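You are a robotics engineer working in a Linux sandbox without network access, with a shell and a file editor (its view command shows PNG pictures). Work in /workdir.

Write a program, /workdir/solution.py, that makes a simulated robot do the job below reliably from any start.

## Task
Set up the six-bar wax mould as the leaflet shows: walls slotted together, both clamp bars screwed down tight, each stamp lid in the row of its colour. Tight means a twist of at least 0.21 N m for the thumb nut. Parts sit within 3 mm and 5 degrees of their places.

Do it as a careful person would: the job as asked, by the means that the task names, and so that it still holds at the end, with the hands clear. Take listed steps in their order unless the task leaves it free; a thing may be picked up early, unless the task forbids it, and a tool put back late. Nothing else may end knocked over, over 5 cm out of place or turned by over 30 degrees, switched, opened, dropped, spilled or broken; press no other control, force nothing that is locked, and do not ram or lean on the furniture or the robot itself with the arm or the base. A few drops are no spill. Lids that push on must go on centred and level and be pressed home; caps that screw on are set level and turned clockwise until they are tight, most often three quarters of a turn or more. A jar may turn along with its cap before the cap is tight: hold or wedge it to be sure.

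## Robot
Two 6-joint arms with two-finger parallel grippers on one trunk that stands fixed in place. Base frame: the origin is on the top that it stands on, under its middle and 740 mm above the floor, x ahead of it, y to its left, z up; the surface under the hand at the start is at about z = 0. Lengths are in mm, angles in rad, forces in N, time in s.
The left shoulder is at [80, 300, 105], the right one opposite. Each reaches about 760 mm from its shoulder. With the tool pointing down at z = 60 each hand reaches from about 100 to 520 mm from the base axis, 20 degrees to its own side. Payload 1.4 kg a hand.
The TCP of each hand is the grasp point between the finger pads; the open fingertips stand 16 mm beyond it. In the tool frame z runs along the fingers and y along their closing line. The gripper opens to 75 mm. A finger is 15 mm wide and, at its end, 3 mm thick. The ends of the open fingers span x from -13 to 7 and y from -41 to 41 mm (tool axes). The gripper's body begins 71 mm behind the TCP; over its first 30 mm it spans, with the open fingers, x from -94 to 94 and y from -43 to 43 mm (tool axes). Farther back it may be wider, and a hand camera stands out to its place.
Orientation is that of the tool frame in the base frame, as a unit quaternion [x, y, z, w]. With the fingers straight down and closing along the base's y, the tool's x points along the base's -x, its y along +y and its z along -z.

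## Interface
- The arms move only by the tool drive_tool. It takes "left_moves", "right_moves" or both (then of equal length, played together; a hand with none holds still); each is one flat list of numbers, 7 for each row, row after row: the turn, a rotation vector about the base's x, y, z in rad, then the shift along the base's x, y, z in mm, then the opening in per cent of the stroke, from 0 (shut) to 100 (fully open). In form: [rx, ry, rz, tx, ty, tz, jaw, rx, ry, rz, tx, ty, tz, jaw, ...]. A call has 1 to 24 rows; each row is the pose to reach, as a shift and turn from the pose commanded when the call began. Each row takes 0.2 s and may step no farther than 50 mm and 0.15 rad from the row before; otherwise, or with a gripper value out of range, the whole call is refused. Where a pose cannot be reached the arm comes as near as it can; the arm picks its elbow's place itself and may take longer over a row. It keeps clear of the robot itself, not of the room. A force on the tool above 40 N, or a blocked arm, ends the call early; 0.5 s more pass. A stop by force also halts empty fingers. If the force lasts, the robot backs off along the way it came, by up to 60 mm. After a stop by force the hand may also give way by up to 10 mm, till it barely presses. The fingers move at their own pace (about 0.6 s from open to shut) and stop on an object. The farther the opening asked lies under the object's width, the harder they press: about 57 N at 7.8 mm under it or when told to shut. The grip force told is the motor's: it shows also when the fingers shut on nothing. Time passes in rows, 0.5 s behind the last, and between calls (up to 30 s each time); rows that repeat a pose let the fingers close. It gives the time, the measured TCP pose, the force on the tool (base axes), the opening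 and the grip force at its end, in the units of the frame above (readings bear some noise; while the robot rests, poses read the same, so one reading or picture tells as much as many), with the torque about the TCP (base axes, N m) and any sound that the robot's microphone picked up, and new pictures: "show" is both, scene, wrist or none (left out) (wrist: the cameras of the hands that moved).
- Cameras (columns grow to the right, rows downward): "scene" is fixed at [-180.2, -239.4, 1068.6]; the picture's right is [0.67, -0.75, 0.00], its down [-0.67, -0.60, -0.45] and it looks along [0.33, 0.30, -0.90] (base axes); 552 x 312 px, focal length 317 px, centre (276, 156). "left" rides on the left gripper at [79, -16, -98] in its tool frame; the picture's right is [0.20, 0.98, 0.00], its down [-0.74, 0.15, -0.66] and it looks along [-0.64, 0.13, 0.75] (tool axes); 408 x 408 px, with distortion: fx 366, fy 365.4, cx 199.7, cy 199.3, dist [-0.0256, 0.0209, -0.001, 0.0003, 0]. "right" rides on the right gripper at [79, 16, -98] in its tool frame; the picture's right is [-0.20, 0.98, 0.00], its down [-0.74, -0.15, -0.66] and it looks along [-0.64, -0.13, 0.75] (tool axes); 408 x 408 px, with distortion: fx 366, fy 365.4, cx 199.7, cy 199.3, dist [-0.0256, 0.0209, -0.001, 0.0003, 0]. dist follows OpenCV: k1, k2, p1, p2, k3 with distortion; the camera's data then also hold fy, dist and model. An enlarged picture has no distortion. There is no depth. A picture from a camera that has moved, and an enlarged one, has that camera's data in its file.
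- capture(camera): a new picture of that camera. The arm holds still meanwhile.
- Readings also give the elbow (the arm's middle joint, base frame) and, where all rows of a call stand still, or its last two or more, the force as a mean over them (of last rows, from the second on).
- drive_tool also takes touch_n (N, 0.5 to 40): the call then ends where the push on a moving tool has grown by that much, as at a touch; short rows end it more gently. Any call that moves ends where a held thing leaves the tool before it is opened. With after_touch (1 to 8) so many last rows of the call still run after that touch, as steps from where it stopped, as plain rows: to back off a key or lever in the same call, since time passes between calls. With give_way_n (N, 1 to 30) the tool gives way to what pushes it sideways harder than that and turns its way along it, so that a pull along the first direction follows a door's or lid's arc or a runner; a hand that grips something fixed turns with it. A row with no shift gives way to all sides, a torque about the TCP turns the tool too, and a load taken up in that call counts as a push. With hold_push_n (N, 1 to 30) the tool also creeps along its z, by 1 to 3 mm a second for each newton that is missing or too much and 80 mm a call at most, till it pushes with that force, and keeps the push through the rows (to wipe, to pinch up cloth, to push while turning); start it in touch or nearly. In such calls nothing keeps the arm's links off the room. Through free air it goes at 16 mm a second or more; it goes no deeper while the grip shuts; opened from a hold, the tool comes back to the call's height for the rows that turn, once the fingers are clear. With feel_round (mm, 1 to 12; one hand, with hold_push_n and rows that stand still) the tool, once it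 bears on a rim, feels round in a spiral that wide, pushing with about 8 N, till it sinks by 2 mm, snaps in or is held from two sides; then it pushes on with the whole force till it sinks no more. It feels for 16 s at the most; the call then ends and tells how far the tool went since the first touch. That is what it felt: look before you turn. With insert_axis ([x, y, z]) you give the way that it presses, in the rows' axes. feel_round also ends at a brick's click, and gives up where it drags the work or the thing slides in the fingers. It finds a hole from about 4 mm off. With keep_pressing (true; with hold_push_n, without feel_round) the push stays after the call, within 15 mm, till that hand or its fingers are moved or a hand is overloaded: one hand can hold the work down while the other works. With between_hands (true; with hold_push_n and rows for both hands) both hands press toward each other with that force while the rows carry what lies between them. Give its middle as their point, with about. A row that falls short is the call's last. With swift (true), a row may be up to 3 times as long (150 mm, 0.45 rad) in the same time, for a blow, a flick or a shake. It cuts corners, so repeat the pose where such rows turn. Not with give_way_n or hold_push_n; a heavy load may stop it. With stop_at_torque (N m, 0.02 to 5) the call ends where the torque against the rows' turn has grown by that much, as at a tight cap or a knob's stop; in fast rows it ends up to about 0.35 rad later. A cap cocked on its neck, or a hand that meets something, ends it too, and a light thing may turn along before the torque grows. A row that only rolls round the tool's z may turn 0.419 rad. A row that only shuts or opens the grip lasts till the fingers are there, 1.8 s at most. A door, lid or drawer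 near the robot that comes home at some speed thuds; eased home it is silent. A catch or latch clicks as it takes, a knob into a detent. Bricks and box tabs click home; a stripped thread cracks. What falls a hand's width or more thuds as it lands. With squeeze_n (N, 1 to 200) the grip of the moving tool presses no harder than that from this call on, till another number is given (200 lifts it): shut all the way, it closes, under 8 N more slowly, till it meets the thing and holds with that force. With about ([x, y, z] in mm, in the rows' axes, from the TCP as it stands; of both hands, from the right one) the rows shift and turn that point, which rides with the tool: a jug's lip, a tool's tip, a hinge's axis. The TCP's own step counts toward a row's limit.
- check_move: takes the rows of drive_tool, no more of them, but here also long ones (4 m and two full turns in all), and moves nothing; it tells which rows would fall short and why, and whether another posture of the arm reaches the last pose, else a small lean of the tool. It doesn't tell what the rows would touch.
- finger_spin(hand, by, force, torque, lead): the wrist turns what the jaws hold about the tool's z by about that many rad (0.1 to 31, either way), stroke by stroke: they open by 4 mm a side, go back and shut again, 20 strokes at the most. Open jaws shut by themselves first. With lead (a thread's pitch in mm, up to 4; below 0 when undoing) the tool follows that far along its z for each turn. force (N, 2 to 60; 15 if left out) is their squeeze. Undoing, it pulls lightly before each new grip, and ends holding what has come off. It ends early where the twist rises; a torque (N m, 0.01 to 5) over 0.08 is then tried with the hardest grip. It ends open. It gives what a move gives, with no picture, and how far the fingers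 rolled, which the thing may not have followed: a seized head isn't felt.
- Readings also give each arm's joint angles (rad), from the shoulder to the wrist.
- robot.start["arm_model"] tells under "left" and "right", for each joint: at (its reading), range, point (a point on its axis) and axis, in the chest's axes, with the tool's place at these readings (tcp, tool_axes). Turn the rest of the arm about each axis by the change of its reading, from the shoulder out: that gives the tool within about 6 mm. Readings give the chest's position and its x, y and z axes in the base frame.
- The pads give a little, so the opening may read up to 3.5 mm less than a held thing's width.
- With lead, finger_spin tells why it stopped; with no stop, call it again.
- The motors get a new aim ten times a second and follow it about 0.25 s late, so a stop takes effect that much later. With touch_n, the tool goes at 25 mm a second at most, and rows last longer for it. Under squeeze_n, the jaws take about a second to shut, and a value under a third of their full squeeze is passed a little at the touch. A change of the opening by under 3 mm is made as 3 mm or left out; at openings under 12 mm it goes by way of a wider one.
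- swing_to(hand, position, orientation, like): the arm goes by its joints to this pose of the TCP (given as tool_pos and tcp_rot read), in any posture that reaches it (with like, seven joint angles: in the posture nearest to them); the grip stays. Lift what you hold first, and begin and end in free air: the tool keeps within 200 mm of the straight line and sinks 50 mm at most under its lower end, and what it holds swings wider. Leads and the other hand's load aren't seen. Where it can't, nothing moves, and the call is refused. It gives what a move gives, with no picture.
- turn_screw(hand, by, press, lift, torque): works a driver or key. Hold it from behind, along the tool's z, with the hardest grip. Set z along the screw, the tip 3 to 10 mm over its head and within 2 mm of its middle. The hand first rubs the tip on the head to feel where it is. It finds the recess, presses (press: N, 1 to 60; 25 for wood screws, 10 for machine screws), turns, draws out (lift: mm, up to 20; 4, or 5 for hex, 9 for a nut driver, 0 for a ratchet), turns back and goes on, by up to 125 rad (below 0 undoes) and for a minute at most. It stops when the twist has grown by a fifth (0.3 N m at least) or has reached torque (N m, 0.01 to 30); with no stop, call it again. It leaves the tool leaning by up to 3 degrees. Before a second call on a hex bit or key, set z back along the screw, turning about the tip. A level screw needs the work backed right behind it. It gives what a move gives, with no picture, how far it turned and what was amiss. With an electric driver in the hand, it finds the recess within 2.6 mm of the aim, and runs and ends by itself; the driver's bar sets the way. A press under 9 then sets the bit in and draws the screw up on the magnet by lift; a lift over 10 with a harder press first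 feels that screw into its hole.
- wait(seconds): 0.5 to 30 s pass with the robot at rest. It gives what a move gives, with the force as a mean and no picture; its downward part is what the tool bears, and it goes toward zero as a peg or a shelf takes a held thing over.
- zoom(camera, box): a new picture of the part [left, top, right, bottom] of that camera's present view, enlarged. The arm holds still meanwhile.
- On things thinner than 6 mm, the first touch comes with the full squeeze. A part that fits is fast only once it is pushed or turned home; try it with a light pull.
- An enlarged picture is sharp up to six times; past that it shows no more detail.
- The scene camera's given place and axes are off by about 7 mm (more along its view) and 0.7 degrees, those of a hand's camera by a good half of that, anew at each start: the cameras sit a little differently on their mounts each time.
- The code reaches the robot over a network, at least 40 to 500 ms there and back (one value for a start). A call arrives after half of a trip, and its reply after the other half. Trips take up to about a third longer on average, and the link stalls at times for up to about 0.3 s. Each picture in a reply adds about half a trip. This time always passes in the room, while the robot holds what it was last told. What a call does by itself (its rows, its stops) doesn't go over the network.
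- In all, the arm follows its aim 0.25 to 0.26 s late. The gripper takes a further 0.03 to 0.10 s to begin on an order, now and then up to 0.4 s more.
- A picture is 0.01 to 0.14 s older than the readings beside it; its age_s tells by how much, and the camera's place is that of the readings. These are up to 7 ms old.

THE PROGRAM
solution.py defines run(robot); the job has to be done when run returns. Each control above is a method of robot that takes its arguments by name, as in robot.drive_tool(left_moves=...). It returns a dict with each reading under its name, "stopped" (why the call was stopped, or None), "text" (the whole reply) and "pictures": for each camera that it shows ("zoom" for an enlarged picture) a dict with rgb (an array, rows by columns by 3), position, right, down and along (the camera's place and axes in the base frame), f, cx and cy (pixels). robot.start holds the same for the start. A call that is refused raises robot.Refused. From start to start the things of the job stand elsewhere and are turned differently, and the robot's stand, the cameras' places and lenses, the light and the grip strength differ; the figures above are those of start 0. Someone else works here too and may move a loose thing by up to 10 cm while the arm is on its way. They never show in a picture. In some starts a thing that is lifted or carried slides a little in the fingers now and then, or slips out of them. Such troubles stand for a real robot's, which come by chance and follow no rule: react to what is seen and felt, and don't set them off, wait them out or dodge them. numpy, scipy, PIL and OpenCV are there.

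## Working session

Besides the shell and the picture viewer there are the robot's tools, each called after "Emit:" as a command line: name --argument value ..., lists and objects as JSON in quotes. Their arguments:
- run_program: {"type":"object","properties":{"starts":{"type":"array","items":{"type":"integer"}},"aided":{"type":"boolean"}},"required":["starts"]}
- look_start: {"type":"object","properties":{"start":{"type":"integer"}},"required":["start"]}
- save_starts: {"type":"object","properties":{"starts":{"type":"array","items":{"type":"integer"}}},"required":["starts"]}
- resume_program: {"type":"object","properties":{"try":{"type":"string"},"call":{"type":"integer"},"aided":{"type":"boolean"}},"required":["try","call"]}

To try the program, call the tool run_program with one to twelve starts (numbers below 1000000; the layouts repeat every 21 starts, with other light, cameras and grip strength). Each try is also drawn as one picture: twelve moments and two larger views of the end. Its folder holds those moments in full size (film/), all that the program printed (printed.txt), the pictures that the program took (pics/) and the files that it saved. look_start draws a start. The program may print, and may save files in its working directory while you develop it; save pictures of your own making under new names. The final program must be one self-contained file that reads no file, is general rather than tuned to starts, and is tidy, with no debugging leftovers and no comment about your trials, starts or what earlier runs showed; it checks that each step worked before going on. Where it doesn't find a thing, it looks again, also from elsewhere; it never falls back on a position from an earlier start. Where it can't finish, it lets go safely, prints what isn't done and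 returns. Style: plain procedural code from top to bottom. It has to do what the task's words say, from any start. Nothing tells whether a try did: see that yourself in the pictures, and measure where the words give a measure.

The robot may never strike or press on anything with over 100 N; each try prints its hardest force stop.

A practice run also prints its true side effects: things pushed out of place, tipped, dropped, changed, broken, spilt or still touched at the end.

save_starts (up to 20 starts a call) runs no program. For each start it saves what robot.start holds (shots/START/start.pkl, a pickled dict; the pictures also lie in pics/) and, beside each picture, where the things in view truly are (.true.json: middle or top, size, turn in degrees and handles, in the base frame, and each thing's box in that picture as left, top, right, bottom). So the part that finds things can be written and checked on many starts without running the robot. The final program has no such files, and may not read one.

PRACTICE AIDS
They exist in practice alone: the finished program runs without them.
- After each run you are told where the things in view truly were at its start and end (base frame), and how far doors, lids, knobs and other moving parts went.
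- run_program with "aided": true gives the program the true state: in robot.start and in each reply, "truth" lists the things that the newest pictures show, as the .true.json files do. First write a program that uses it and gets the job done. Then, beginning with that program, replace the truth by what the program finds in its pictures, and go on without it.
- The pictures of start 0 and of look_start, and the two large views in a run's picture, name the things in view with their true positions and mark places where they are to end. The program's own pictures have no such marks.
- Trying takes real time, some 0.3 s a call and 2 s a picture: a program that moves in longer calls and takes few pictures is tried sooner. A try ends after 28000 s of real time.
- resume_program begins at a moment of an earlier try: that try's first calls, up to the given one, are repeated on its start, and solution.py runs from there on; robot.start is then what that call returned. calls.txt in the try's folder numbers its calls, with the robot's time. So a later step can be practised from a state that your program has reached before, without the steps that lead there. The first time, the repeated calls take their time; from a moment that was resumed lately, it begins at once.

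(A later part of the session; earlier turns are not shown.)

View /workdir/tmp/a.png

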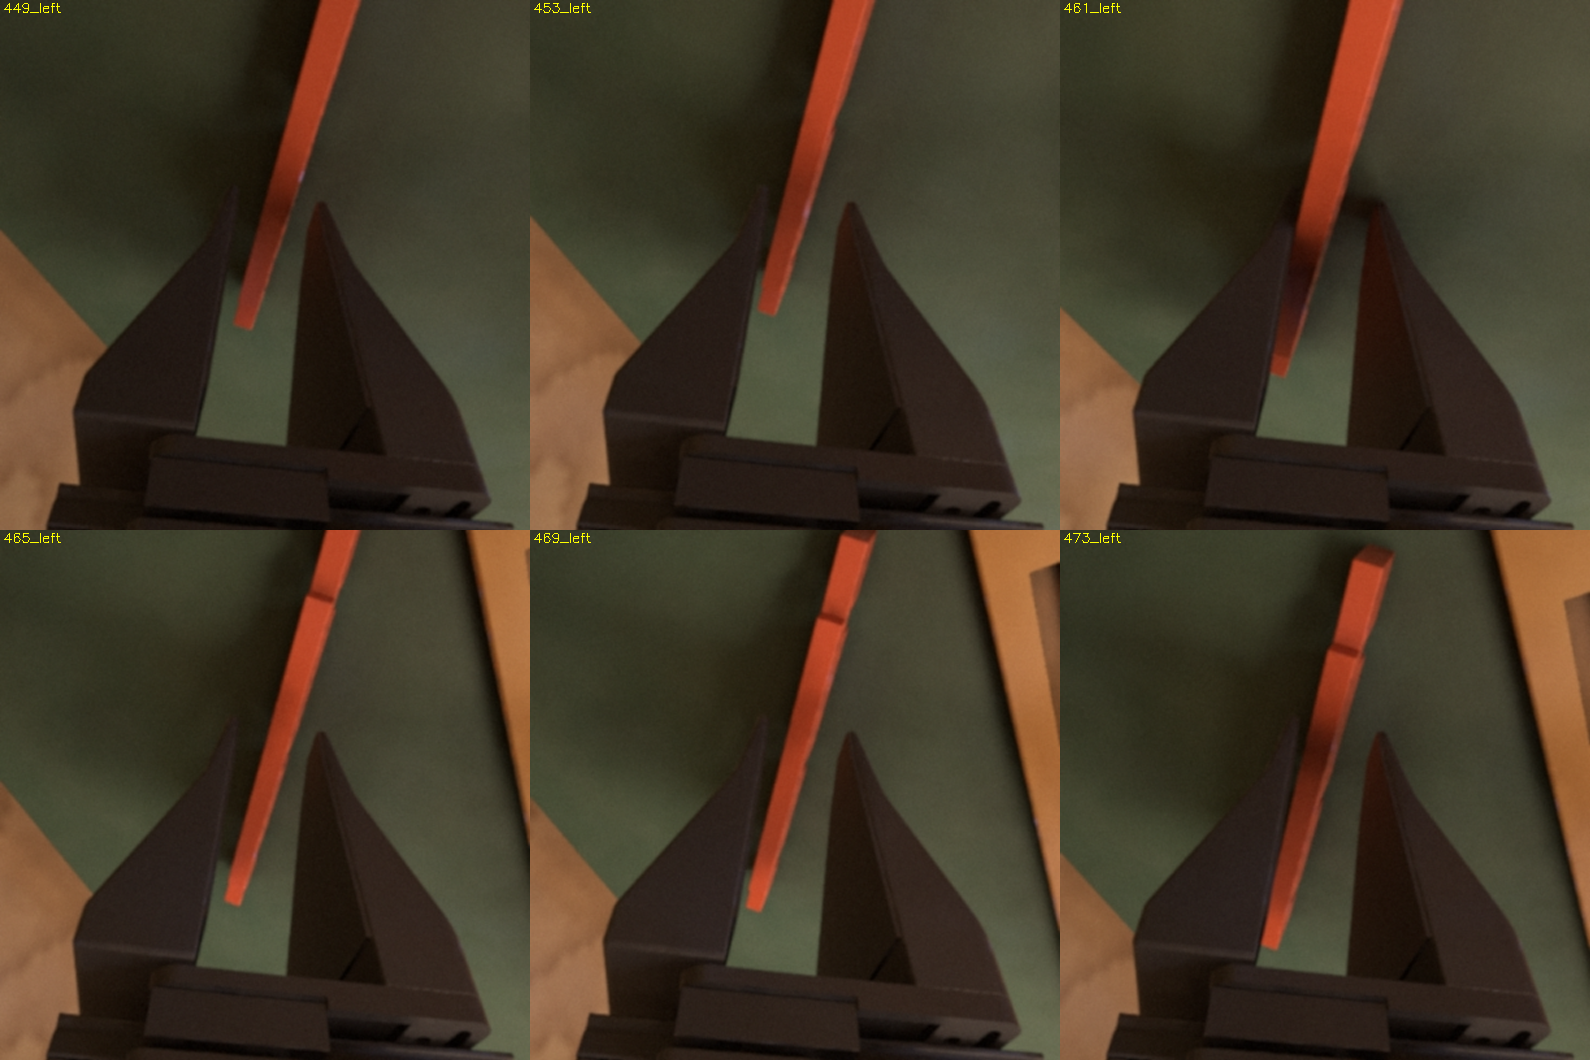

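```bash
cd /workdir && cat dev/lib.py | head -150; cat dev/lg.sh; sed -n 1,60p dev/rec.py; ls runs | awk -F_start '$2%21==0 && $2!=""' | tr '\n' ' '
```

```text
import sys,glob,pickle
for _f in sorted(glob.glob('/workdir/src/*.py')): exec(compile(open(_f).read(),_f,'exec'))
np.set_printoptions(precision=2,suppress=True,linewidth=170)
def wrap(angle, period=2*np.pi): return (angle+period/2)%period-period/2
def draw(view,bodies,scale=2,spacing=5,cols=((0,255,255),(255,0,255),(255,255,0),(0,255,0))):
    im=cv2.resize(view['rgb'][:,:,::-1],None,fx=scale,fy=scale,interpolation=cv2.INTER_CUBIC)
    for k,(m,T) in enumerate(bodies):
        idx,P,al=edge_points(view,m,T,[b for j,b in enumerate(bodies) if j!=k],spacing)
        for u in (project(view,P)+.5)*scale-.5:
            cv2.circle(im,(int(round(u[0]*16)),int(round(u[1]*16))),12,cols[k%len(cols)],-1,cv2.LINE_AA,4)
    return im
def sheet(ims,cols,out='/workdir/tmp/a.png',scale=1):
    if scale!=1: ims=[cv2.resize(i,None,fx=scale,fy=scale,interpolation=cv2.INTER_AREA) for i in ims]
    h=max(i.shape[0] for i in ims); w=max(i.shape[1] for i in ims); rows=(len(ims)+cols-1)//cols
    M=np.zeros((rows*h,cols*w,3),np.uint8)
    for k,i in enumerate(ims): M[k//cols*h:k//cols*h+i.shape[0],k%cols*w:k%cols*w+i.shape[1]]=i
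    cv2.imwrite(out,M)
def label(im,t):
    cv2.putText(im,t,(4,16),0,0.55,(0,0,0),3); cv2.putText(im,t,(4,16),0,0.55,(255,255,255),1); return im
def shots(run):
    log=pickle.load(open(f'/workdir/runs/{run}/log.pkl','rb')); last={}; out=[]
    for i,(n,k,o) in enumerate(log):
        last={**last,**{a:b for a,b in o.items() if a!='pictures' and b is not None}}
        for c,p in (o.get('pictures') or {}).items():
            out.append(dict(i=i,cam=k.get('camera',c),zoom=c=='zoom',pic=p,last=last))
    return out
def toolT(last,h):
    T=np.eye(4);T[:3,:3]=Rotation.from_quat(last[h+'_tcp_rot']).as_matrix();T[:3,3]=last[h+'_tool_pos'];return T
def rough_fingers(op,m=2):
    pcs=[]
    for s in (1,-1):
        h=op/2
        def ring(z,x0,x1,t): return [(x,s*y,z) for x in (x0-m,x1+m) for y in (h-m,h+t+m)]
        pcs+=[solid(ring(16+m,-5,5,3)+ring(-8,-14,7,7)),solid(ring(-8,-14,7,7)+ring(-55,-70,10,28))]
    pcs.append(block((-94,14),(-48,48),(-110,-58)))
    return join(pcs)
def measure(items,build,P0,free,names,iters=4,others=lambda i:[],fixed_sigma=(3,1),damp=1e-2,pose_prior=1e-3):
    """items: list of [view, T]; refine geometry params jointly (Schur complement)."""
    P=np.array(P0,float)
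    for it in range(iters):
        M=build(P); dM=[]
        for k in free:
            Q=P.copy(); Q[k]+=1e-4; N=build(Q)
            if len(N['points'])!=len(M['points']): Q[k]-=2e-4; N=build(Q); dM.append((M['points']-N['points'])/1e-4)
            else: dM.append((N['points']-M['points'])/1e-4)
        dM=np.stack(dM,-1); H=np.eye(len(free))*damp; g=np.zeros(len(free)); mets=[]
        for i,item in enumerate(items):
            vs,T=item
            r=fit(vs,M,T,doubt(T,T,[fixed_sigma[0]/3]*3,[fixed_sigma[1]/3]*3),others(i)); item[1]=T=r['T']; mets.append(r['met'])
            A=[];b=[];w=[]
            for v in vs:
                mv,pl,st,idx=edge_search(v,M,T,others(i),6,4)
                sh=st*np.exp(-.5*(pl/(2.5 if it<iters-2 else 1.2))**2); sh/=sh.sum(1,keepdims=True)+.08
                A.append(np.hstack([mv,np.einsum('ni,nik->nk',mv[:,:3]@T[:3,:3],dM[idx])])); b.append((sh*pl).sum(1)); w.append(sh.sum(1))
            A=np.vstack(A);b=np.concatenate(b);w=np.concatenate(w)
            h=(A.T*w)@A; q=A.T@b; S=np.linalg.solve(h[:6,:6]+np.eye(6)*pose_prior,h[:6,6:])
            H+=h[6:,6:]-h[6:,:6]@S; g+=q[6:]-S.T@q[:6]
        P[free]+=np.linalg.solve(H,g)
        print('%.3f'%np.mean(mets),' '.join('%s=%.2f'%(names[k],P[k]) for k in free))
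    return P
def survey_views(s,run='013'):
    out=pickle.load(open(f'/workdir/runs/{run}_start{s}/views.pkl','rb')); V=[]
    for o in out:
        rgb=o['rgb']; tone=cv2.GaussianBlur(rgb.astype(np.float32),(0,0),0.6)
        V.append(dict(o,tone=tone,size=np.array([408,408]),blind=[(hand_screen(75),o['tool'])]))
    return V
KIND={'long mould wall':'long wall','short mould wall':'short wall','clamp bar':'bar','thumb nut':'nut','stamp lid':'lid'}
def true_things(V):
    T={}
    for v in V:
        for t in v['truth']: T[(t['name'],tuple(t['centre']))]=t
    S=V[0]['plate']@inverse(flat(*V[0]['true_plate']))
    return [dict(kind=KIND[t['name']],T=S@flat(*t['centre'][:2],t['foot_top_z'][0],t['yaw']*DEG)) for t in T.values()]
def new_job(robot):
    job={'robot':robot,'arms':[new_arm(robot,h) for h in HANDS],'mould':MODELS['plate'],'things':[]}
    suppose(job,flat(300,0)); return job
def save(job,name=None):
    j={k:v for k,v in job.items() if k!='robot'}
    pickle.dump(j,open(name or 'ck_%d.pkl'%job['robot'].n,'wb'))
def load(path,robot):
    job=pickle.load(open(path,'rb')); job['robot']=robot
    for a in job['arms']: a.setdefault('failed',[])
    return job
def truth_report(job,truth):
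    out=[]
    for t in truth:
        k=KIND.get(t['name'])
        if not k: continue
        c=[np.linalg.norm(x['T'][:2,3]-t['centre'][:2]) for x in job['things'] if x['kind']==k]
        out.append(min(c) if c else 999)
    return np.round(out)
def retone(v):
    v['tone']=cv2.GaussianBlur(v['rgb'].astype(np.float32),(0,0),0.6); return v
def lastck(run):
    import re
    return max(glob.glob(f'/workdir/runs/{run}/ck_*.pkl'),key=lambda f:int(re.findall(r'ck_(\d+)',f)[0]))
import os
_fit=fit; DEV={'robot':None,'k':0,'on':False}
def fit(views,model,guess,doubts,others=()):
    r=_fit(views,model,guess,doubts,others)
    if DEV['on']:
        os.makedirs('fits',exist_ok=True); DEV['k']+=1
        name=next((k for k,m in MODELS.items() if m is model),'mould'); g=gap(guess,r['T'])
        im=draw(views[0],[(model,r['T'])]+[(dict(m,points=m['points'][:0],along=m['along'][:0],round=m['round'][:0],faces=m['faces'][:0]),T) for m,T in others],scale=1.5,spacing=7)
        t='%d %s met %.2f n %d off %.1f x %.2f'%(DEV['robot'].n,name,r['met'],r['count'],0,r['across'])
        cv2.imwrite('fits/%04d_%03d_%s.jpg'%(DEV['robot'].n,DEV['k'],name.replace(' ','')),label(im,t))
        open('fits.txt','a').write('%s %s %s\n'%(t,g[:3],g[3:]/DEG))
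        pickle.dump(dict(view={k:v for k,v in views[0].items() if k not in ('tone','arm','colours','open')},model=name if name!='mould' else model,guess=guess,doubts=doubts,others=others,r=r),open('fits/%04d_%03d.pkl'%(DEV['robot'].n,DEV['k']),'wb')) if DEV.get('pk') else 0
    return r
def watch(robot,pk=False): DEV.update(robot=robot,on=True,pk=pk)
def peek(job,arm,target,dist=260,slope=45,boxes=((0,0,408,408),(140,110,270,240)),name='peek',bearing=None,extra=()):
    """debug: look at target with this arm without parking the other"""
    o=other_arm(job,arm); bends,tool=body_of(o,o['q'])
    B=[BENCH]+TRUNK+boxes_of(job['things']+job['fixtures'])+[rod(a,b,45) for a,b in zip(bends,bends[1:])]+[box(tool,(-94,112),(-85,85),(-170,16))]
    best=None
    for d,sl,be,ro in product((dist,dist+60,dist+120),(slope,slope+10,slope+25),range(0,360,15),range(-120,121,30)):
        cam=pose(target)@attitude(be*DEG,(90-sl)*DEG)@pose(turn=(0,0,(90+ro)*DEG))@pose((0,0,-d),(-0.15,0,0))
        q,sp=solve(arm,cam@inverse(arm['mount']))
        c=(d-dist)/60+(sl-slope)/10+(0 if bearing is None else abs(wrap((be-bearing)*DEG))*3)+abs(ro)/200
        if sp>0 and (best is None or c<best[0]) and room_at(arm,q,B)>25: best=c,q
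    swing(job,arm,best[1]); v=look(job,arm); u=project(v,np.array([target]))[0]
    ims=[v['rgb'][:,:,::-1]]
    for half in extra or (110,45):
        b=[int(x) for x in np.r_[np.clip(u-half,0,408-2*half),np.clip(u-half,0,408-2*half)+2*half]]
        ims.append(job['robot'].zoom(camera=arm['hand'],box=b)['pictures']['zoom']['rgb'][:,:,::-1])
    sheet([cv2.resize(np.ascontiguousarray(i),(540,540)) for i in ims],3,out=name+'.png'); return v
def resync(job,start):
    note(job,start)
    for a in job['arms']: a['aim']=a['q']

import time as _time
LOG=[]
def note_(*a):
    t=' '.join(('%.1f'%x if isinstance(x,float) else str(x)) for x in a)
    open('log.txt','a').write('%d   %s\n'%(DEV['robot'].n,t))
def note_sighting(kind,found,suit):
    if DEV['on'] and (kind in FALLEN or DEV.get('sight')): note_('sighting',kind,found['T'][:3,3].round(),'yaw %.0f met %.2f suit %.2f loose %.1f'%(yaw_of(found['T'])/DEG,found['met'],suit,found['loose']))
def note_views(job,views):
    job['_views']=len(views); pickle.dump([{k:x for k,x in v.items() if k not in('tone','colours','open')} for v in views],open('views.pkl','wb'))
    note_('survey views',len(views),'lacking',lacking(job),job['rows'])
def note_move(job,m,goal):
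    save(job)
    note_('MOVE',m['thing']['kind'],m['start'][:2,3].round(),'->',goal[:2,3],'relay %s'%m['end'][:2,3] if m['relay'] else '','cost %.1f'%m['cost'],m['arm']['hand'],'spot %.0f tilt %.0f bank %.0f head %.0f'%(m['grasp'][0,3],np.arcsin(-m['grasp'][2,0])/DEG,np.arcsin(m['grasp'][2,1])/DEG,(yaw_of(m['start']@m['grasp'])/DEG+180)%360),'t %.0f'%(_time.time()-DEV.setdefault('t0',_time.time())))
def note_outcome(job,m,o):
    k=m['thing']['kind']; tr=[(x['centre'],x['yaw'],x['tilt']) for x in job['robot'].seen if KIND.get(x['name'])==part_of(k) and np.linalg.norm(np.array(x['centre'][:2])-m['end'][:2,3])<30]
    note_('OUTCOME',o,tr)
    if not o and not (m['relay'] and o is False): print(job['robot'].n,k,'outcome',o,tr)
def carry_on(robot,ck,pk=False):
    """continue a job from a checkpoint"""
    from rec import Rec
#!/bin/bash
# usage: lg.sh run pattern [from to]
awk -v a=${3:-0} -v b=${4:-99999} '$1>=a && $1<=b' /workdir/runs/$1/log.txt | grep -E "$2" | awk '{ if ($2=="SHORT") { n++; if (n<=1) print } else { if (n>1) print "   ... SHORT x" n; n=0; print } } END { if (n>1) print "   ... SHORT x" n }' | sed -e "s/hand out of reach, approached as far as the arm can//" | cut -c1-${W:-170}
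"""Development wrapper: records every call."""
import pickle
class Enough(Exception): pass
class Rec:
    limit=4000; trace=True
    def __init__(s,robot): s.r=robot; s.start=robot.start; s.Refused=robot.Refused; s.n=0; s.truth={}; s.note(robot.start); s.last=robot.start
    def note(s,o):
        s.seen=o.get('truth') or []
        if isinstance(s.seen,dict): s.seen=s.seen.get('things',s.seen)
    def __getattr__(s,name):
        f=getattr(s.r,name)
        def g(**k):
            s.n+=1
            if s.n>s.limit: raise Enough()
            o=f(**k); s.last=o
            if o.get('truth') is not None: s.note(o)
            if o.get('stopped'): print(s.n,'STOPPED',name,o['stopped'][:110]); open('log.txt','a').write('%d STOPPED %s\n'%(s.n,o['stopped']))
            for h in ('left','right'):
                F=o.get(h+'_wrist_force')
                if F is not None and sum(x*x for x in F)>22**2: open('log.txt','a').write('%d   FORCE %s %s %s\n'%(s.n,h,F,o.get(h+'_joint angles')))
            if s.trace and name=='drive_tool':
                h=[x for x in k if x.endswith('_moves')][0][:-6]
                open('trace.txt','a').write('%d rows %d last %s F %s M %s q %s jaw %s\n'%(s.n,len(k[h+'_moves'])//7,[round(x,3) for x in k[h+'_moves'][-7:]],o[h+'_wrist_force'],o[h+'_moment'],o[h+'_joint angles'],o[h+'_opening']))
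            return o
        return g
012_start0 013_start0 014_start0 040_start42 044_start63 045_start0 050_start105 064_start294 067_start252 067_start294 070_start147 074_start641865 075_start641865 076_start641865 077_start641865 078_start641865 079_start625800 081_start420 083_start47523 
```

```bash
cd /workdir && sed -n 150,200p dev/lib.py; for r in 050_start105 064_start294 067_start252 067_start294 075_start641865 081_start420; do echo == $r; W=150 dev/lg.sh $r "MOVE short|MOVE flat|OUTCOME|gripped|SHORT|BARRED" | grep -A4 "short wall \[4[0-9][0-9]\. 7" | head -14; done; cat src/d_kin.py
```

```text
    from rec import Rec
    import re
    robot=Rec(robot); robot.n=int(re.findall(r'ck_(\d+)',ck)[0]); job=load('/workdir/runs/'+ck,robot); watch(robot,pk)
    if not any(f['kind']=='rack' for f in job['fixtures']): job['fixtures'].insert(1,{'kind':'rack','T':job['plate']})
    job.pop('views',None)
    steps=[s for s in places(job) if not any(t['set'] and t['kind']==s[0] and np.linalg.norm(t['T'][:3,3]-(job['plate']@s[2])[:3,3])<12 for t in job['things'])]
    return job,steps
def finish(job,steps):
    while steps and fill(job,*steps[0]): steps.pop(0)
    for a in job['arms']: park(job,a)
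    print('left',[s[0] for s in steps]); save(job)
_run=run
def whole(robot):
    from rec import Rec,Enough
    robot=Rec(robot); watch(robot)
    try: _run(robot)
    except Enough: print('CALL LIMIT')
TW=[]
def note_twist(t): TW.append(t)
def note_sweep(sweep,turned):
    note_('sweep',sweep,'turned',turned,'twists',np.max(TW[:30],initial=0),np.array(TW[-14:])); TW.clear()
def note_askew(kind,slope,place,suit,T,mets):
    if DEV.get('askew') is not None: DEV['askew'].append((kind,suit,T,mets))
== 050_start105
404   MOVE short wall [424. 730.] -> [  0. 135.]  cost 3.3 left spot 20 tilt 5 bank -15 head 143 t 261
421   OUTCOME False []
421   MOVE short wall [415. 740.] -> [  0. 135.]  cost 3.6 left spot -33 tilt 0 bank 15 head 322 t 272
440   gripped 7.4
461   OUTCOME True [([400.0, 335.0, 30.0], 0.0, 0)]
474   gripped 19.8
505   OUTCOME True [([479.0, 201.0, 44.0], 90.0, 0)]
== 064_start294
== 067_start252
405   MOVE short wall [425. 729.] -> [  0. 135.]  cost 3.3 left spot 20 tilt 5 bank -15 head 143 t 200
418   gripped 7.3
438   OUTCOME True [([401.0, 335.0, 30.0], 179.0, 0)]
451   gripped 19.6
475   OUTCOME True [([479.0, 201.0, 44.0], 90.0, 0)]
== 067_start294
397   MOVE short wall [425. 730.] -> [  0. 135.]  cost 3.4 left spot 20 tilt 5 bank -15 head 143 t 180
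414   gripped 7.3
478   OUTCOME None []
483   MOVE short wall [ 60. 530.] -> [  0. 135.]  cost 0.5 left spot 20 tilt 5 bank 0 head 90 t 286
496   gripped 7.3
== 075_start641865
389   MOVE short wall [424. 732.] -> [ 0. 45.]  cost 3.4 left spot 20 tilt 5 bank -15 head 143 t 280
403   gripped 7.3
424   OUTCOME True [([401.0, 245.0, 34.0], 180.0, 3)]
== 081_start420
459   MOVE short wall [424. 732.] -> [ 0. 45.]  cost 3.1 left spot -33 tilt -0 bank -15 head 142 t 332
478   OUTCOME False []
478   MOVE short wall [425. 731.] -> [ 0. 45.]  cost 3.2 left spot 19 tilt 10 bank -15 head 145 t 344
481   OUTCOME None []
492   MOVE flat short wall [188. 485.] -> [ 0. 45.]  cost 1.4 left spot 18 tilt -0 bank 0 head 87 t 351
506   gripped 26.9
525   gripped 7.6


# ---------------------------------------------------------------- the arms' geometry

HANDS = ("left", "right")
SIDE = {"left": 1.0, "right": -1.0}
UPPER_ARM, FOREARM, CRANK, WRIST, OFFSET, HAND = 264.0, 252.24, 0.2402, 74.0, 44.0, 166.3
LOWEST = np.array([-2.5, -1.45, 0.10, -1.46, -1.45, -1.98])
HIGHEST = np.array([2.5, 2.0, 2.95, 1.46, 1.45, 1.98])
TUCKED = np.array([0.0, -0.1, 1.5, 1.3, 0.0, 0.0])
DOWN = np.diag([-1.0, 1.0, -1.0, 1.0])


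def foot(hand):
    return np.array([60.0, 300.0 * SIDE[hand], 105.0])


def links(hand, q):
    """Shoulder, elbow and the two wrist points, and the tool's pose, at these joint angles."""
    out, across = np.array([np.cos(q[0]), np.sin(q[0]), 0]), np.array([-np.sin(q[0]), np.cos(q[0]), 0])
    slope, lean = np.pi / 2 + CRANK - q[1] - q[2], np.pi - q[1] - q[2] - q[3]
    shoulder = foot(hand) + 20 * out
    elbow = shoulder + UPPER_ARM * (np.sin(q[1]) * out + np.cos(q[1]) * UP)
    wrist = elbow + FOREARM * (np.cos(slope) * out + np.sin(slope) * UP)
    down, ahead = np.sin(lean) * out - np.cos(lean) * UP, np.cos(lean) * out + np.sin(lean) * UP
    knuckle = wrist + WRIST * down
    z = np.cos(q[4]) * down + np.sin(q[4]) * across
    aside = np.cos(q[4]) * across - np.sin(q[4]) * down
    x = -np.cos(q[5]) * ahead - np.sin(q[5]) * aside
    T = np.eye(4)
    T[:3] = np.array([x, np.cos(q[5]) * aside - np.sin(q[5]) * ahead, z, knuckle + OFFSET * x + HAND * z]).T
    return np.array([shoulder, elbow, wrist, knuckle]), T


def tool_at(hand, q):
    return links(hand, q)[1]


def joints_for(hand, T):
    """The joint angles for a tool pose, and the length by which the arm could stretch farther."""
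    x, z = T[:3, 0], T[:3, 2]
    knuckle = T[:3, 3] - OFFSET * x - HAND * z - foot(hand)
    swing = np.arctan2(knuckle[1], knuckle[0])
    out, across = np.array([np.cos(swing), np.sin(swing), 0]), np.array([-np.sin(swing), np.cos(swing), 0])
    lean, side = np.arctan2(z @ out, -z[2]), np.arcsin(np.clip(z @ across, -1, 1))
    far, high = knuckle @ out - WRIST * np.sin(lean) - 20, knuckle[2] + WRIST * np.cos(lean)
    span = np.hypot(far, high)
    cosine = (UPPER_ARM ** 2 + span ** 2 - FOREARM ** 2) / (2 * UPPER_ARM * span)
    rise = np.arctan2(high, far) + np.arccos(np.clip(cosine, -1, 1))
    slope = np.arctan2(high - UPPER_ARM * np.sin(rise), far - UPPER_ARM * np.cos(rise))
    down, ahead = np.sin(lean) * out - np.cos(lean) * UP, np.cos(lean) * out + np.sin(lean) * UP
    roll = np.arctan2(-x @ (np.cos(side) * across - np.sin(side) * down), -x @ ahead)
    q = np.array([swing, np.pi / 2 - rise, CRANK + rise - slope, np.pi / 2 - CRANK + slope - lean, side, roll])
    return q, UPPER_ARM + FOREARM - span


def joints_read(hand, angles):
    s = SIDE[hand]
    return np.array([-s * angles[0], angles[1], angles[3], angles[4], s * (angles[5] - np.pi / 2), s * angles[6]])


def attitude(heading, tilt=0.0, bank=0.0):
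    """The tool pointing down, with its fingers leaning by tilt toward the heading and by bank across it."""
    return pose(turn=(0, 0, heading)) @ pose(turn=(bank, 0, 0)) @ pose(turn=(0, -tilt, 0)) @ DOWN


def jacobian(hand, q):
    T = tool_at(hand, q)
    return np.column_stack([gap(T, tool_at(hand, q + step)) / 1e-5 for step in np.eye(6) * 1e-5])
```

```bash
cd /workdir && W=220 dev/lg.sh 081_start420 "." 459 483; awk '$1>=459 && $1<=482' runs/081_start420/fits.txt | cut -c1-150; awk '$1>=459 && $1<=482' runs/081_start420/trace.txt | cut -c1-230; echo; W=220 dev/lg.sh 050_start105 "." 404 441; awk '$1>=404 && $1<=441' runs/050_start105/fits.txt | cut -c1-150; awk '$1>=404 && $1<=422' runs/050_start105/trace.txt | cut -c1-230
```

```text
459   seen 0.93 0.93 161 [-0.52  0.39  0.02] top 0.2
459   OUTCOME True [([400.0, 156.0, 30.0], -180.0, 0)]
459   MOVE short wall [424. 732.] -> [ 0. 45.]  cost 3.1 left spot -33 tilt -0 bank -15 head 142 t 332
478   OUTCOME False []
478   MOVE short wall [425. 731.] -> [ 0. 45.]  cost 3.2 left spot 19 tilt 10 bank -15 head 145 t 344
481   OUTCOME None []
459 mould met 0.91 n 894 off 0.0 x 0.91 [-0.77  0.61 -0.52] [ 0.06  0.11 -0.08]
459 short wall met 0.93 n 161 off 0.0 x 0.86 [-0.54  0.53  0.02] [ 0.61  0.1  -0.1 ]
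459 short wall met 0.93 n 161 off 0.0 x 0.86 [-0.65  0.26 -2.65] [0.79 0.34 0.13]
464 short wall met 0.90 n 190 off 0.0 x 0.93 [-0.99  0.24  6.19] [0.25 0.27 0.7 ]
464 short wall met 0.90 n 189 off 0.0 x 0.93 [-1.05  0.33  5.82] [0.22 0.27 0.71]
464 short wall met 0.90 n 182 off 0.0 x 0.94 [-5.41 -5.21  6.21] [0.28 0.34 0.7 ]
464 short wall met 0.91 n 185 off 0.0 x 0.92 [3.3  5.74 6.11] [0.22 0.34 0.71]
468 short wall met 0.81 n 166 off 0.0 x 0.79 [ 1.53 -0.89 -0.16] [ 0.2   0.62 -0.1 ]
472 short wall met 0.95 n 151 off 0.0 x 0.94 [ 0.97 -0.74  1.06] [-0.04  0.05 -0.26]
481 short wall met 0.42 n 107 off 0.0 x 0.32 [11.58  2.98 -3.86] [ 0.01 -0.15  0.46]
481 short wall met 0.42 n 123 off 0.0 x 0.46 [0.47 0.75 0.09] [0.   0.03 0.78]
481 short wall met 0.47 n 109 off 0.0 x 0.39 [ 4.13 -0.1  -4.34] [-0.01 -0.12  0.49]
481 short wall met 0.43 n 90 off 0.0 x 0.00 [-4.55 -6.03  0.57] [ 0.09 -0.07  1.01]
460 rows 2 last [0.0, 0.0, 0.0, 0.0, 0.0, 0.0, 31.843] F [-1.6, 1.1, -0.6] M [0.0, 0.06, -0.06] q [0.63, 0.386, 0.0, 1.358, 1.363, 1.836, 1.491] jaw 23.8
461 rows 24 last [-0.266, -0.385, 1.561, 71.689, 636.118, -41.255, 31.843] F [-7.4, -9.2, -3.7] M [0.07, 0.02, -0.01] q [-0.908, 0.909, 0.0, 0.735, 1.161, 1.576, 1.576] jaw 23.8
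462 rows 2 last [-0.006, 0.005, 0.0, 5.598, 7.327, -19.701, 31.843] F [-4.7, -6.2, -2.6] M [0.06, 0.05, -0.03] q [-0.909, 0.979, 0.0, 0.689, 1.152, 1.574, 1.576] jaw 23.8
466 rows 2 last [0.005, 0.015, 0.007, 1.402, -2.072, 6.54, 31.843] F [-6.8, -6.9, -1.6] M [0.06, -0.02, -0.02] q [-0.904, 0.995, 0.0, 0.616, 1.201, 1.585, 1.588] jaw 23.8
469 rows 2 last [-0.017, -0.003, -0.005, 0.468, -1.393, -5.93, 31.843] F [-0.9, -1.2, -0.1] M [0.04, -0.01, 0.0] q [-0.906, 1.002, 0.0, 0.623, 1.197, 1.578, 1.588] jaw 23.8
470 rows 6 last [0.039, -0.008, 0.008, -0.202, 2.413, -9.259, 31.843] F [4.9, 5.7, 0.5] M [-0.01, -0.01, -0.05] q [-0.904, 0.97, 0.0, 0.787, 1.066, 1.587, 1.593] jaw 23.8
473 rows 2 last [-0.01, -0.013, -0.022, 2.512, -1.184, -3.262, 31.843] F [-1.6, -0.9, -1.2] M [0.0, 0.02, 0.05] q [-0.904, 0.967, 0.0, 0.794, 1.059, 1.58, 1.585] jaw 23.8
474 rows 2 last [0.001, -0.007, 0.001, 1.233, 0.464, 0.583, 31.843] F [-0.3, 0.0, -0.2] M [0.03, 0.01, 0.01] q [-0.904, 0.969, 0.0, 0.791, 1.049, 1.576, 1.587] jaw 23.8
475 rows 2 last [-0.013, 0.013, 0.003, -2.682, -2.614, -2.482, 31.843] F [1.0, 2.1, -0.1] M [0.06, -0.01, -0.02] q [-0.904, 0.967, 0.0, 0.798, 1.056, 1.578, 1.587] jaw 23.8
476 rows 2 last [0.016, -0.01, 0.001, 2.307, 3.456, 5.686, 31.843] F [3.5, 4.9, -0.2] M [-0.03, 0.02, -0.05] q [-0.904, 0.965, 0.0, 0.763, 1.072, 1.576, 1.587] jaw 23.8
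477 rows 2 last [-0.019, 0.015, -0.0, -2.832, -3.583, -12.736, 31.843] F [4.3, 6.1, 2.3] M [-0.03, 0.09, 0.01] q [-0.906, 0.967, 0.0, 0.824, 1.038, 1.576, 1.585] jaw 23.8
478 rows 5 last [-0.013, 0.01, -0.0, -0.184, -0.532, 21.888, 31.843] F [-4.7, -7.3, -1.8] M [0.05, 0.01, -0.01] q [-0.904, 0.986, 0.0, 0.665, 1.173, 1.576, 1.587] jaw 23.8
479 rows 9 last [0.121, 0.129, 0.053, -42.088, 37.706, 3.659, 31.843] F [-6.0, -7.0, -2.7] M [0.06, -0.05, -0.01] q [-0.949, 1.0, 0.0, 0.611, 1.192, 1.737, 1.538] jaw 23.8
482 rows 8 last [-0.197, -0.539, 0.259, 22.26, -60.767, 157.394, 31.843] F [4.9, 9.2, 5.1] M [-0.04, 0.08, -0.05] q [-0.972, 0.627, 0.0, 0.84, 1.196, 1.326, 1.963] jaw 23.8

404   seen 0.95 169 [-0.66 -0.04  0.54] top 1.2
404   OUTCOME True [([400.0, 246.0, 30.0], 180.0, 0)]
404   MOVE short wall [424. 730.] -> [  0. 135.]  cost 3.3 left spot 20 tilt 5 bank -15 head 143 t 261
421   OUTCOME False []
421   MOVE short wall [415. 740.] -> [  0. 135.]  cost 3.6 left spot -33 tilt 0 bank 15 head 322 t 272
440   gripped 7.4
404 mould met 0.93 n 772 off 1.0 x 0.91 [ 0.19  0.85 -0.51] [ 0.18 -0.06  0.04]
404 short wall met 0.95 n 169 off 1.3 x 0.89 [-0.74  0.14 -1.46] [0.84 0.36 0.09]
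408 short wall met 0.90 n 132 off 2.9 x 0.62 [-8.91  9.71 -0.3 ] [0.23 0.35 0.8 ]
412 short wall met 0.89 n 125 off 1.3 x 0.46 [-0.99  0.24 -1.11] [0.1  0.27 0.04]
415 short wall met 0.92 n 145 off 1.4 x 0.93 [0.41 0.07 0.04] [ 0.29  0.36 -0.14]
425 short wall met 0.97 n 143 off 3.4 x 0.97 [ 9.1  -7.7   4.43] [ 0.5   0.29 -0.47]
429 short wall met 0.95 n 170 off 3.7 x 0.98 [ 1.19 -0.54  4.86] [ 0.44  0.33 -0.02]
437 short wall met 1.00 n 177 off 4.7 x 1.00 [-1.74  0.66  4.17] [0.96 0.15 0.16]
405 rows 2 last [0.0, 0.0, 0.0, 0.0, 0.0, 0.0, 31.843] F [-0.4, -0.1, -1.1] M [-0.06, 0.01, 0.01] q [0.394, 0.182, 0.0, 1.632, 1.211, 1.834, 1.237] jaw 23.5
406 rows 23 last [-0.196, -0.337, 1.58, 31.509, 578.788, -71.169, 31.843] F [4.5, 7.2, 2.2] M [-0.08, 0.09, -0.05] q [-0.977, 0.949, 0.0, 0.742, 1.114, 1.641, 1.506] jaw 23.5
410 rows 3 last [0.002, 0.025, 0.011, -11.714, 10.44, -2.149, 31.843] F [-4.1, -6.0, -1.2] M [0.04, -0.04, 0.03] q [-0.998, 1.0, 0.0, 0.646, 1.166, 1.649, 1.501] jaw 23.5
413 rows 6 last [0.023, -0.032, -0.004, 0.861, 0.76, -12.266, 31.843] F [6.9, 11.0, 3.2] M [-0.06, 0.14, -0.02] q [-1.005, 0.967, 0.0, 0.81, 1.028, 1.641, 1.499] jaw 23.5
416 rows 2 last [-0.009, 0.003, -0.011, 1.304, -1.777, -7.886, 31.843] F [4.1, 5.8, 4.0] M [-0.13, 0.07, 0.08] q [-1.005, 0.96, 0.0, 0.827, 1.014, 1.639, 1.492] jaw 23.5
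417 rows 2 last [0.0, -0.001, 0.003, 0.139, 0.248, -2.132, 31.843] F [1.9, 2.1, 2.5] M [-0.09, 0.07, 0.04] q [-1.005, 0.96, 0.0, 0.827, 1.012, 1.637, 1.492] jaw 23.5
418 rows 2 last [0.002, 0.004, 0.001, -0.608, 0.413, -0.063, 31.843] F [2.1, 2.0, 1.4] M [-0.1, 0.1, 0.02] q [-1.005, 0.96, 0.0, 0.829, 1.012, 1.637, 1.492] jaw 23.5
419 rows 2 last [0.001, 0.001, -0.005, -0.066, -0.065, 2.484, 31.843] F [-5.7, -9.4, -1.9] M [0.05, -0.03, 0.06] q [-1.007, 0.958, 0.0, 0.826, 1.012, 1.637, 1.491] jaw 23.5
420 rows 2 last [0.003, 0.012, 0.015, 1.945, -1.824, -4.643, 31.843] F [1.3, 1.9, 2.1] M [-0.07, -0.03, -0.03] q [-1.0, 0.958, 0.0, 0.826, 1.005, 1.649, 1.499] jaw 23.5
421 rows 5 last [-0.013, 0.009, -0.0, 0.241, -0.888, 21.789, 31.843] F [-3.9, -6.5, -1.7] M [0.04, -0.02, 0.01] q [-1.0, 0.984, 0.0, 0.691, 1.127, 1.649, 1.499] jaw 23.5
422 rows 24 last [0.285, 0.548, -1.892, -63.429, -66.587, 81.235, 31.843] F [1.1, 2.7, 3.7] M [-0.03, 0.03, 0.05] q [-0.929, 0.658, 0.0, 0.92, 1.192, 1.602, -0.414] jaw 23.5
```

```bash
cd /workdir && cat src/g_sight.py src/b_fit.py
```

```text
# ---------------------------------------------------------------- looking, and learning the arms' errors

FINGERS = finger_outline()
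VIEW_DISTANCES = (380, 330, 280, 470)


def arm_scatter():
    """The covariance of an arm's errors. The readings put the fingertips right where the hand is straight ahead."""
    at_joints = [0.4 * DEG] * 3 + [2.4 * DEG] * 3
    at_foot, at_tool = [1.5, 1.5, 4] + [0.4 * DEG] * 3, [1, 1.5, 2.5] + [0.6 * DEG] * 3
    sigmas = np.diag(at_joints + at_foot + at_tool)
    sigmas[6:9, 3:6] = -jacobian("left", np.array([0, 0.44, 1.35, 1.35, 0, 0]))[:3, 3:] @ sigmas[3:6, 3:6]
    return sigmas @ sigmas.T


ERROR_SCATTER = block_diag(np.diag([20, 20, 2 * DEG]) ** 2, arm_scatter(), arm_scatter())


def hang(view):
    """Puts the view's camera and hand where the arm's errors, as now known, say that they were."""
    view["tool"] = tool_of(view["arm"], view["q"])
    view["T"] = view["tool"] @ view["arm"]["mount"]
    view["blind"] = [(hand_screen(view["opening"]), view["tool"])]
    return view


def look(job, arm):
    note(job, job["robot"].wait(seconds=0.5))
    view = make_view(job["robot"].capture(camera=arm["hand"])["pictures"][arm["hand"]], None)
    view.update(arm=arm, q=arm["q"], opening=round(arm["opening"]))
    return hang(view)


def find_mount(job, arm):
    """Places the camera on the hand by where it shows the open fingers."""
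    picture = job["robot"].capture(camera=arm["hand"])["pictures"][arm["hand"]]
    doubts = doubt(np.eye(4), arm["mount"], [4] * 3, [0.25] * 3)
    found = fit([make_view(picture, arm["mount"])], FINGERS, np.eye(4), doubts)
    if found["met"] > 0.88:
        arm["mount"] = inverse(found["T"]) @ arm["mount"]
    return found["met"] > 0.88


def believe(job, errors, scatter):
    """Takes these as the plate's place (x, y, yaw) and the two arms' errors, and their covariance."""
    job["errors"], job["scatter"] = errors, (scatter + scatter.T) / 2
    job["plate"] = flat(*errors[:2], 0, errors[2])
    for arm, error in zip(job["arms"], errors[3:].reshape(2, -1)):
        set_error(arm, error)


def plate_seen(view, errors):
    """Where the plate would seem to be in this view, if the errors were these."""
    arm = dict(view["arm"])
    set_error(arm, errors[3:].reshape(2, -1)[HANDS.index(arm["hand"])])
    return view["tool"] @ inverse(tool_of(arm, view["q"])) @ flat(errors[0], errors[1], 0, errors[2])


def sight_mould(job, view, others=()):
    """Fits the mould in the view and takes one Kalman step. Returns where the mould seems to be, or None."""
    errors, plate = job["errors"], job["plate"]
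    scatter = job["scatter"] + ERROR_SCATTER / 100 ** 2
    steps = np.eye(len(errors)) * 1e-5
    effect = np.column_stack([gap(plate, plate_seen(view, errors + step)) / 1e-5 for step in steps])
    stray = doubt(plate, view["tool"], [1.0] * 3, [0.25] * 3)
    found = fit([view], job["mould"], plate, np.hstack([effect @ np.linalg.cholesky(scatter), stray]), others)
    if found["met"] < 0.7 or found["across"] < 0.45 or found["count"] < 100:
        return None
    gain = scatter @ effect.T @ np.linalg.inv(effect @ scatter @ effect.T + stray @ stray.T + 4 * found["cov"])
    believe(job, errors + gain @ gap(plate, found["T"]), scatter - gain @ effect @ scatter)
    seen = inverse(view["T"]) @ found["T"]
    return hang(view)["T"] @ seen


def viewpoints(job, arm, target, distances, across):
    """Free joint angles from which the camera shows the target: from above, or aslant along the heading `across`."""
    slopes, bearings, options = (90, 75, 60, 45), np.arange(0, 360, 30) * DEG, []
    if across is not None:
        slopes, bearings = (42, 50, 58), across + np.array([0, -15, 15, -30, 30, 150, 165, 180, 195, 210]) * DEG
    for distance, slope, bearing, roll in product(set(distances), slopes, bearings, range(-120, 121, 30)):
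        if slope < 90 or roll == 0:
            camera = pose(target) @ attitude(bearing, (90 - slope) * DEG) @ pose(turn=(0, 0, (90 + roll) * DEG))
            camera = camera @ pose((0, 0, -distance), (-0.15, 0, 0))
            q, spare = solve(arm, camera @ inverse(arm["mount"]))
            if spare > 0 and q[0] * SIDE[arm["hand"]] > -1.6:
                cost = abs(slope - slopes[0]) / 25 + abs(distance - distances[0]) / 50
                options.append((cost + 0.3 * np.abs(q - arm["q"]).sum(), q))
    boxes = obstacles(job, arm)
    for _, q in sorted(options, key=lambda option: option[0]):
        if room_at(arm, q, boxes) > 35:
            yield q


def view_of(job, arm, target, distances=VIEW_DISTANCES, across=None):
    """Goes to where the camera shows the target, and looks. None if there is no such place."""
    for q in islice(viewpoints(job, arm, target, distances, across), 3):
        if travel(job, arm, q):
            set_jaw(job, arm, 75)
            return look(job, arm)
    return None

# ---------------------------------------------------------------- fitting a model to pictures

def make_view(picture, camera):
    """A picture without distortion, with the pose of its camera."""
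    rgb = np.ascontiguousarray(picture["rgb"], dtype=np.uint8)
    f, centre = picture["f"], np.array([picture["cx"], picture["cy"]]) - 0.5
    if picture.get("dist") is not None:
        lens = np.array([[f, 0, centre[0]], [0, picture.get("fy", f), centre[1]], [0, 0, 1]])
        ideal = np.array([[f, 0, centre[0]], [0, f, centre[1]], [0, 0, 1]])
        maps = cv2.initUndistortRectifyMap(lens, np.asarray(picture["dist"], float), None, ideal,
                                           rgb.shape[1::-1], cv2.CV_32FC1)
        rgb = cv2.remap(rgb, *maps, cv2.INTER_CUBIC, borderMode=cv2.BORDER_REPLICATE)
    return {"rgb": rgb, "f": f, "centre": centre, "T": camera, "size": np.array(rgb.shape[1::-1]), "blind": []}


def given_pose(picture):
    T = np.eye(4)
    axes = np.column_stack([picture["right"], picture["down"], picture["along"]])
    T[:3, :3] = Rotation.from_matrix(axes).as_matrix()
    T[:3, 3] = picture["position"]
    return T


def project(view, points):
    local = carry(inverse(view["T"]), points)
    return local[..., :2] / np.maximum(local[..., 2:], 1e-3) * view["f"] + view["centre"]


def on_level(view, pixels, z):
    """Where the rays through these pixels meet the level z."""
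    plane = (np.asarray(pixels, float) - view["centre"]) / view["f"]
    rays = np.concatenate([plane, np.ones_like(plane[..., :1])], -1) @ view["T"][:3, :3].T
    eye = view["T"][:3, 3]
    return eye + rays * (z - eye[2]) / np.minimum(rays[..., 2:], -1e-3)


def hidden(eye, points, bodies):
    """Which points lie behind one of the bodies, each a (model, pose)."""
    behind = np.zeros(len(points), bool)
    for model, T in bodies:
        back = inverse(T)
        start = carry(back, eye)
        rays = carry(back, points) - start
        for planes in model["solids"]:
            depth = -(planes[:, :3] @ start + planes[:, 3])
            rate = rays @ planes[:, :3].T
            cut = depth / np.where(np.abs(rate) < 1e-9, 1e-9, rate)
            enters = np.where(rate < -1e-9, cut, 0).max(1, initial=0)
            leaves = np.where(rate > -1e-9, cut, 1).min(1, initial=1)
            behind |= enters < leaves
    return behind


def in_sight(view, points, bodies, border=3):
    pixels = project(view, points)
    seen = ((pixels > border) & (pixels < view["size"] - 1 - border)).all(1)
    seen &= carry(inverse(view["T"]), points)[:, 2] > 20
    seen[seen] = ~hidden(view["T"][:3, 3], points[seen], bodies + view["blind"])
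    return seen


def edge_points(view, model, T, others, spacing):
    """Points on the edges that the view shows, about `spacing` pixels apart."""
    points, along = carry(T, model["points"]), model["along"] @ T[:3, :3].T
    sight = carry(inverse(T), view["T"][:3, 3]) - model["points"]
    facing = np.einsum("nij,nj->ni", model["faces"], sight) > 0
    shown = np.where(model["round"], facing[:, 0] != facing[:, 1], facing.any(1))
    stride = project(view, points + along) - project(view, points)
    length = np.linalg.norm(stride, axis=1) + 1e-9
    count = np.floor(np.cumsum(np.minimum(length / spacing, 1) * shown) + 1e-6)
    index = np.flatnonzero(np.diff(count, prepend=0) > 0)
    index = index[in_sight(view, points[index], [(model, T)] + others)]
    return index, points[index], stride[index] / length[index, None]


def edge_search(view, model, T, others, reach, spacing):
    """For each edge point: the picture's edges across it, and how a twist of T moves it."""
    index, points, along = edge_points(view, model, T, others, spacing)
    steps = np.arange(-reach - 2, reach + 3, dtype=float)
    if not len(index):
        return np.zeros((0, 6)), np.zeros((0, len(steps) - 4)), np.zeros((0, len(steps) - 4)), index
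    across = np.column_stack([-along[:, 1], along[:, 0]])
    lines = project(view, points)[:, None] + across[:, None] * steps[:, None]
    smooth, tone = cv2.GaussianBlur(view["rgb"].astype(np.float32), (0, 0), 0.6), 0
    for side in (-2, -1, 0, 1, 2):
        grid = (lines + side * along[:, None]).astype(np.float32)
        tone = tone + cv2.remap(smooth, grid, None, cv2.INTER_LINEAR, borderMode=cv2.BORDER_REPLICATE) / 5
    rise = (tone[:, 2:] - tone[:, :-2]) / 2
    slope, contrast = np.linalg.norm(rise, axis=2), np.linalg.norm(40 * rise / (tone[:, 1:-1] + 25), axis=2)
    before, here, after = slope[:, :-2], slope[:, 1:-1], slope[:, 2:]
    floor = 2 * np.quantile(contrast, 0.3) + 0.15
    strength = np.maximum(contrast[:, 1:-1] - floor, 0) * ((here >= before) & (here > after))
    strength = strength / (strength + floor + 0.8)
    place = steps[2:-2] + np.clip(0.5 * (after - before) / np.maximum(2 * here - before - after, 1e-6), -0.5, 0.5)
    local = carry(inverse(view["T"]), points)
    lean = -(across * local[:, :2]).sum(1) / local[:, 2]
    pull = np.column_stack([across, lean]) * view["f"] / local[:, 2:] @ view["T"][:3, :3].T
    return np.hstack([pull, np.cross(points - T[:3, 3], pull)]), place, strength, index


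def say_of(moves):
    """Weights that give the few edges across a long part a say beside the many along it."""
    leverage = np.einsum("ni,ni->n", moves @ np.linalg.inv(moves.T @ moves + 30 * np.eye(6)), moves) ** 0.6
    return leverage / leverage.sum()


def agreement(moves, strength, steps, blur):
    """For each of the steps, how well the moved edges meet the picture's."""
    reach = strength.shape[1] // 2
    field = np.pad(np.minimum(gaussian_filter1d(strength, blur, axis=1) * blur * 2.5, 0.8), ((0, 0), (1, 1)))
    at = np.clip(np.rint(steps @ moves.T) + reach + 1, 0, 2 * reach + 2).astype(int)
    return field[np.arange(len(moves)), at] @ say_of(moves)


def best_guess(moves, strength, start):
    """Searches all that the doubt allows for the pose whose edges meet most of the picture's."""
    random = np.random.default_rng(0)
    pool = np.vstack([start, 1.3 * random.standard_normal((1500, 6))])
    scatter = np.sqrt((moves ** 2).sum(1).mean())
    stiffness, ways = np.linalg.eigh(moves.T @ moves / len(moves))
    for blur in np.geomspace(max(scatter / 3, 1.5), 1.0, 6):
        score = agreement(moves, strength, pool - start, blur) - 0.004 * (pool ** 2).sum(1)
        best = pool[np.argsort(-score)[:30]]
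        stride = np.minimum(0.6 * blur / np.sqrt(np.maximum(stiffness, 1e-9)), 0.5)
        jumps = (random.standard_normal((600, 6)) * random.uniform(0.2, 1, (600, 1)) * stride) @ ways.T
        pool = np.vstack([best, np.repeat(best, 20, axis=0) + jumps])
    return best[0]


def best_slide(moves, strength, start, ways):
    """Searches along each of the ways, in which a long part slides without its long edges moving."""
    steps = np.vstack([np.outer(np.linspace(-5, 5, 301), way / np.linalg.norm(way)) for way in ways.T])
    score = agreement(moves, strength, steps, 1.0) - 0.002 * ((start + steps) ** 2).sum(1)
    return start + steps[np.argmax(score)]


def polish(moves, place, strength, start, widths):
    """Least squares on the nearest edges. Returns the result, its information and each point's weight."""
    z = start
    for width in np.repeat(widths, 3):
        miss = place - (moves @ (z - start))[:, None]
        share = strength * np.exp(-0.5 * (miss / width) ** 2)
        share /= share.sum(1, keepdims=True) + 0.08
        weight = share.sum(1)
        sure = np.eye(6) + 0.7 * (moves.T * weight) @ moves
        z = z + np.linalg.solve(sure, 0.7 * moves.T @ (share * miss).sum(1) - z)
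    return z, sure, weight


def fit(views, model, guess, doubts, others=()):
    """The model's pose in views of one camera. Returns it with its scatter, and the share of edges that it meets:
    of all, and of those that lie across its x or y."""
    spread, ways = np.linalg.eigh(doubts @ doubts.T + 1e-12 * np.eye(6))
    basis, z = ways * np.sqrt(np.abs(spread)), np.zeros(6)
    moves = edge_search(views[0], model, guess, list(others), 1, 10)[0] @ basis
    wide = int(np.clip(3 * np.quantile(np.linalg.norm(moves, axis=1), 0.8), 6, 70)) if len(moves) else 6
    stages = (("search", wide), ("search", max(wide // 3, 6)), ("rough", 6), ("slide", wide), ("rough", 6),
              ("near", 6), ("fine", 6))
    for stage, reach in stages:
        T = nudge(guess, basis @ z)
        used = views if stage in ("near", "fine") else views[:1]
        found = [edge_search(view, model, T, list(others), reach, 7 if stage == "search" else 5) for view in used]
        moves, place, strength = (np.vstack([part[k] for part in found]) for k in range(3))
        slides, moves = (moves[:, :3] @ T[:3, :2]) ** 2, moves @ basis
        if len(moves) < 8:
            return {"T": guess, "cov": basis @ basis.T, "count": 0, "met": 0.0, "across": 0.0}
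        if stage == "search":
            z = best_guess(moves, strength, z)
        elif stage == "slide":
            z = best_slide(moves, strength, z, np.linalg.solve(basis, np.vstack([T[:3, :2], np.zeros((3, 2))])))
        else:
            widths = {"rough": (2, 1.5, 1.2), "near": (2.5, 1.8, 1.3, 1), "fine": (1, 0.8, 0.8)}[stage]
            z, sure, weight = polish(moves, place, strength, z, widths)
    met = weight > 0.5
    return {"T": nudge(guess, basis @ z), "cov": basis @ np.linalg.inv(sure) @ basis.T, "count": len(moves),
            "met": met @ say_of(moves), "across": (met @ slides / (slides.sum(0) + 1e-9)).min()}
```

```bash
cd /workdir && cat > solution.py <<'EOF'
def run(robot):
    s=robot.start
    print({k:v for k,v in s.items() if k.startswith('left') or k in('stopped','time_s')})
    print(s.get('text','')[:600])
    o=robot.capture(camera='left')
    print([ (t['name'],t['centre'],t['yaw'],t['tilt']) for t in o['truth'] if 'short' in t['name']])
EOF
```

```text
(no output)
```

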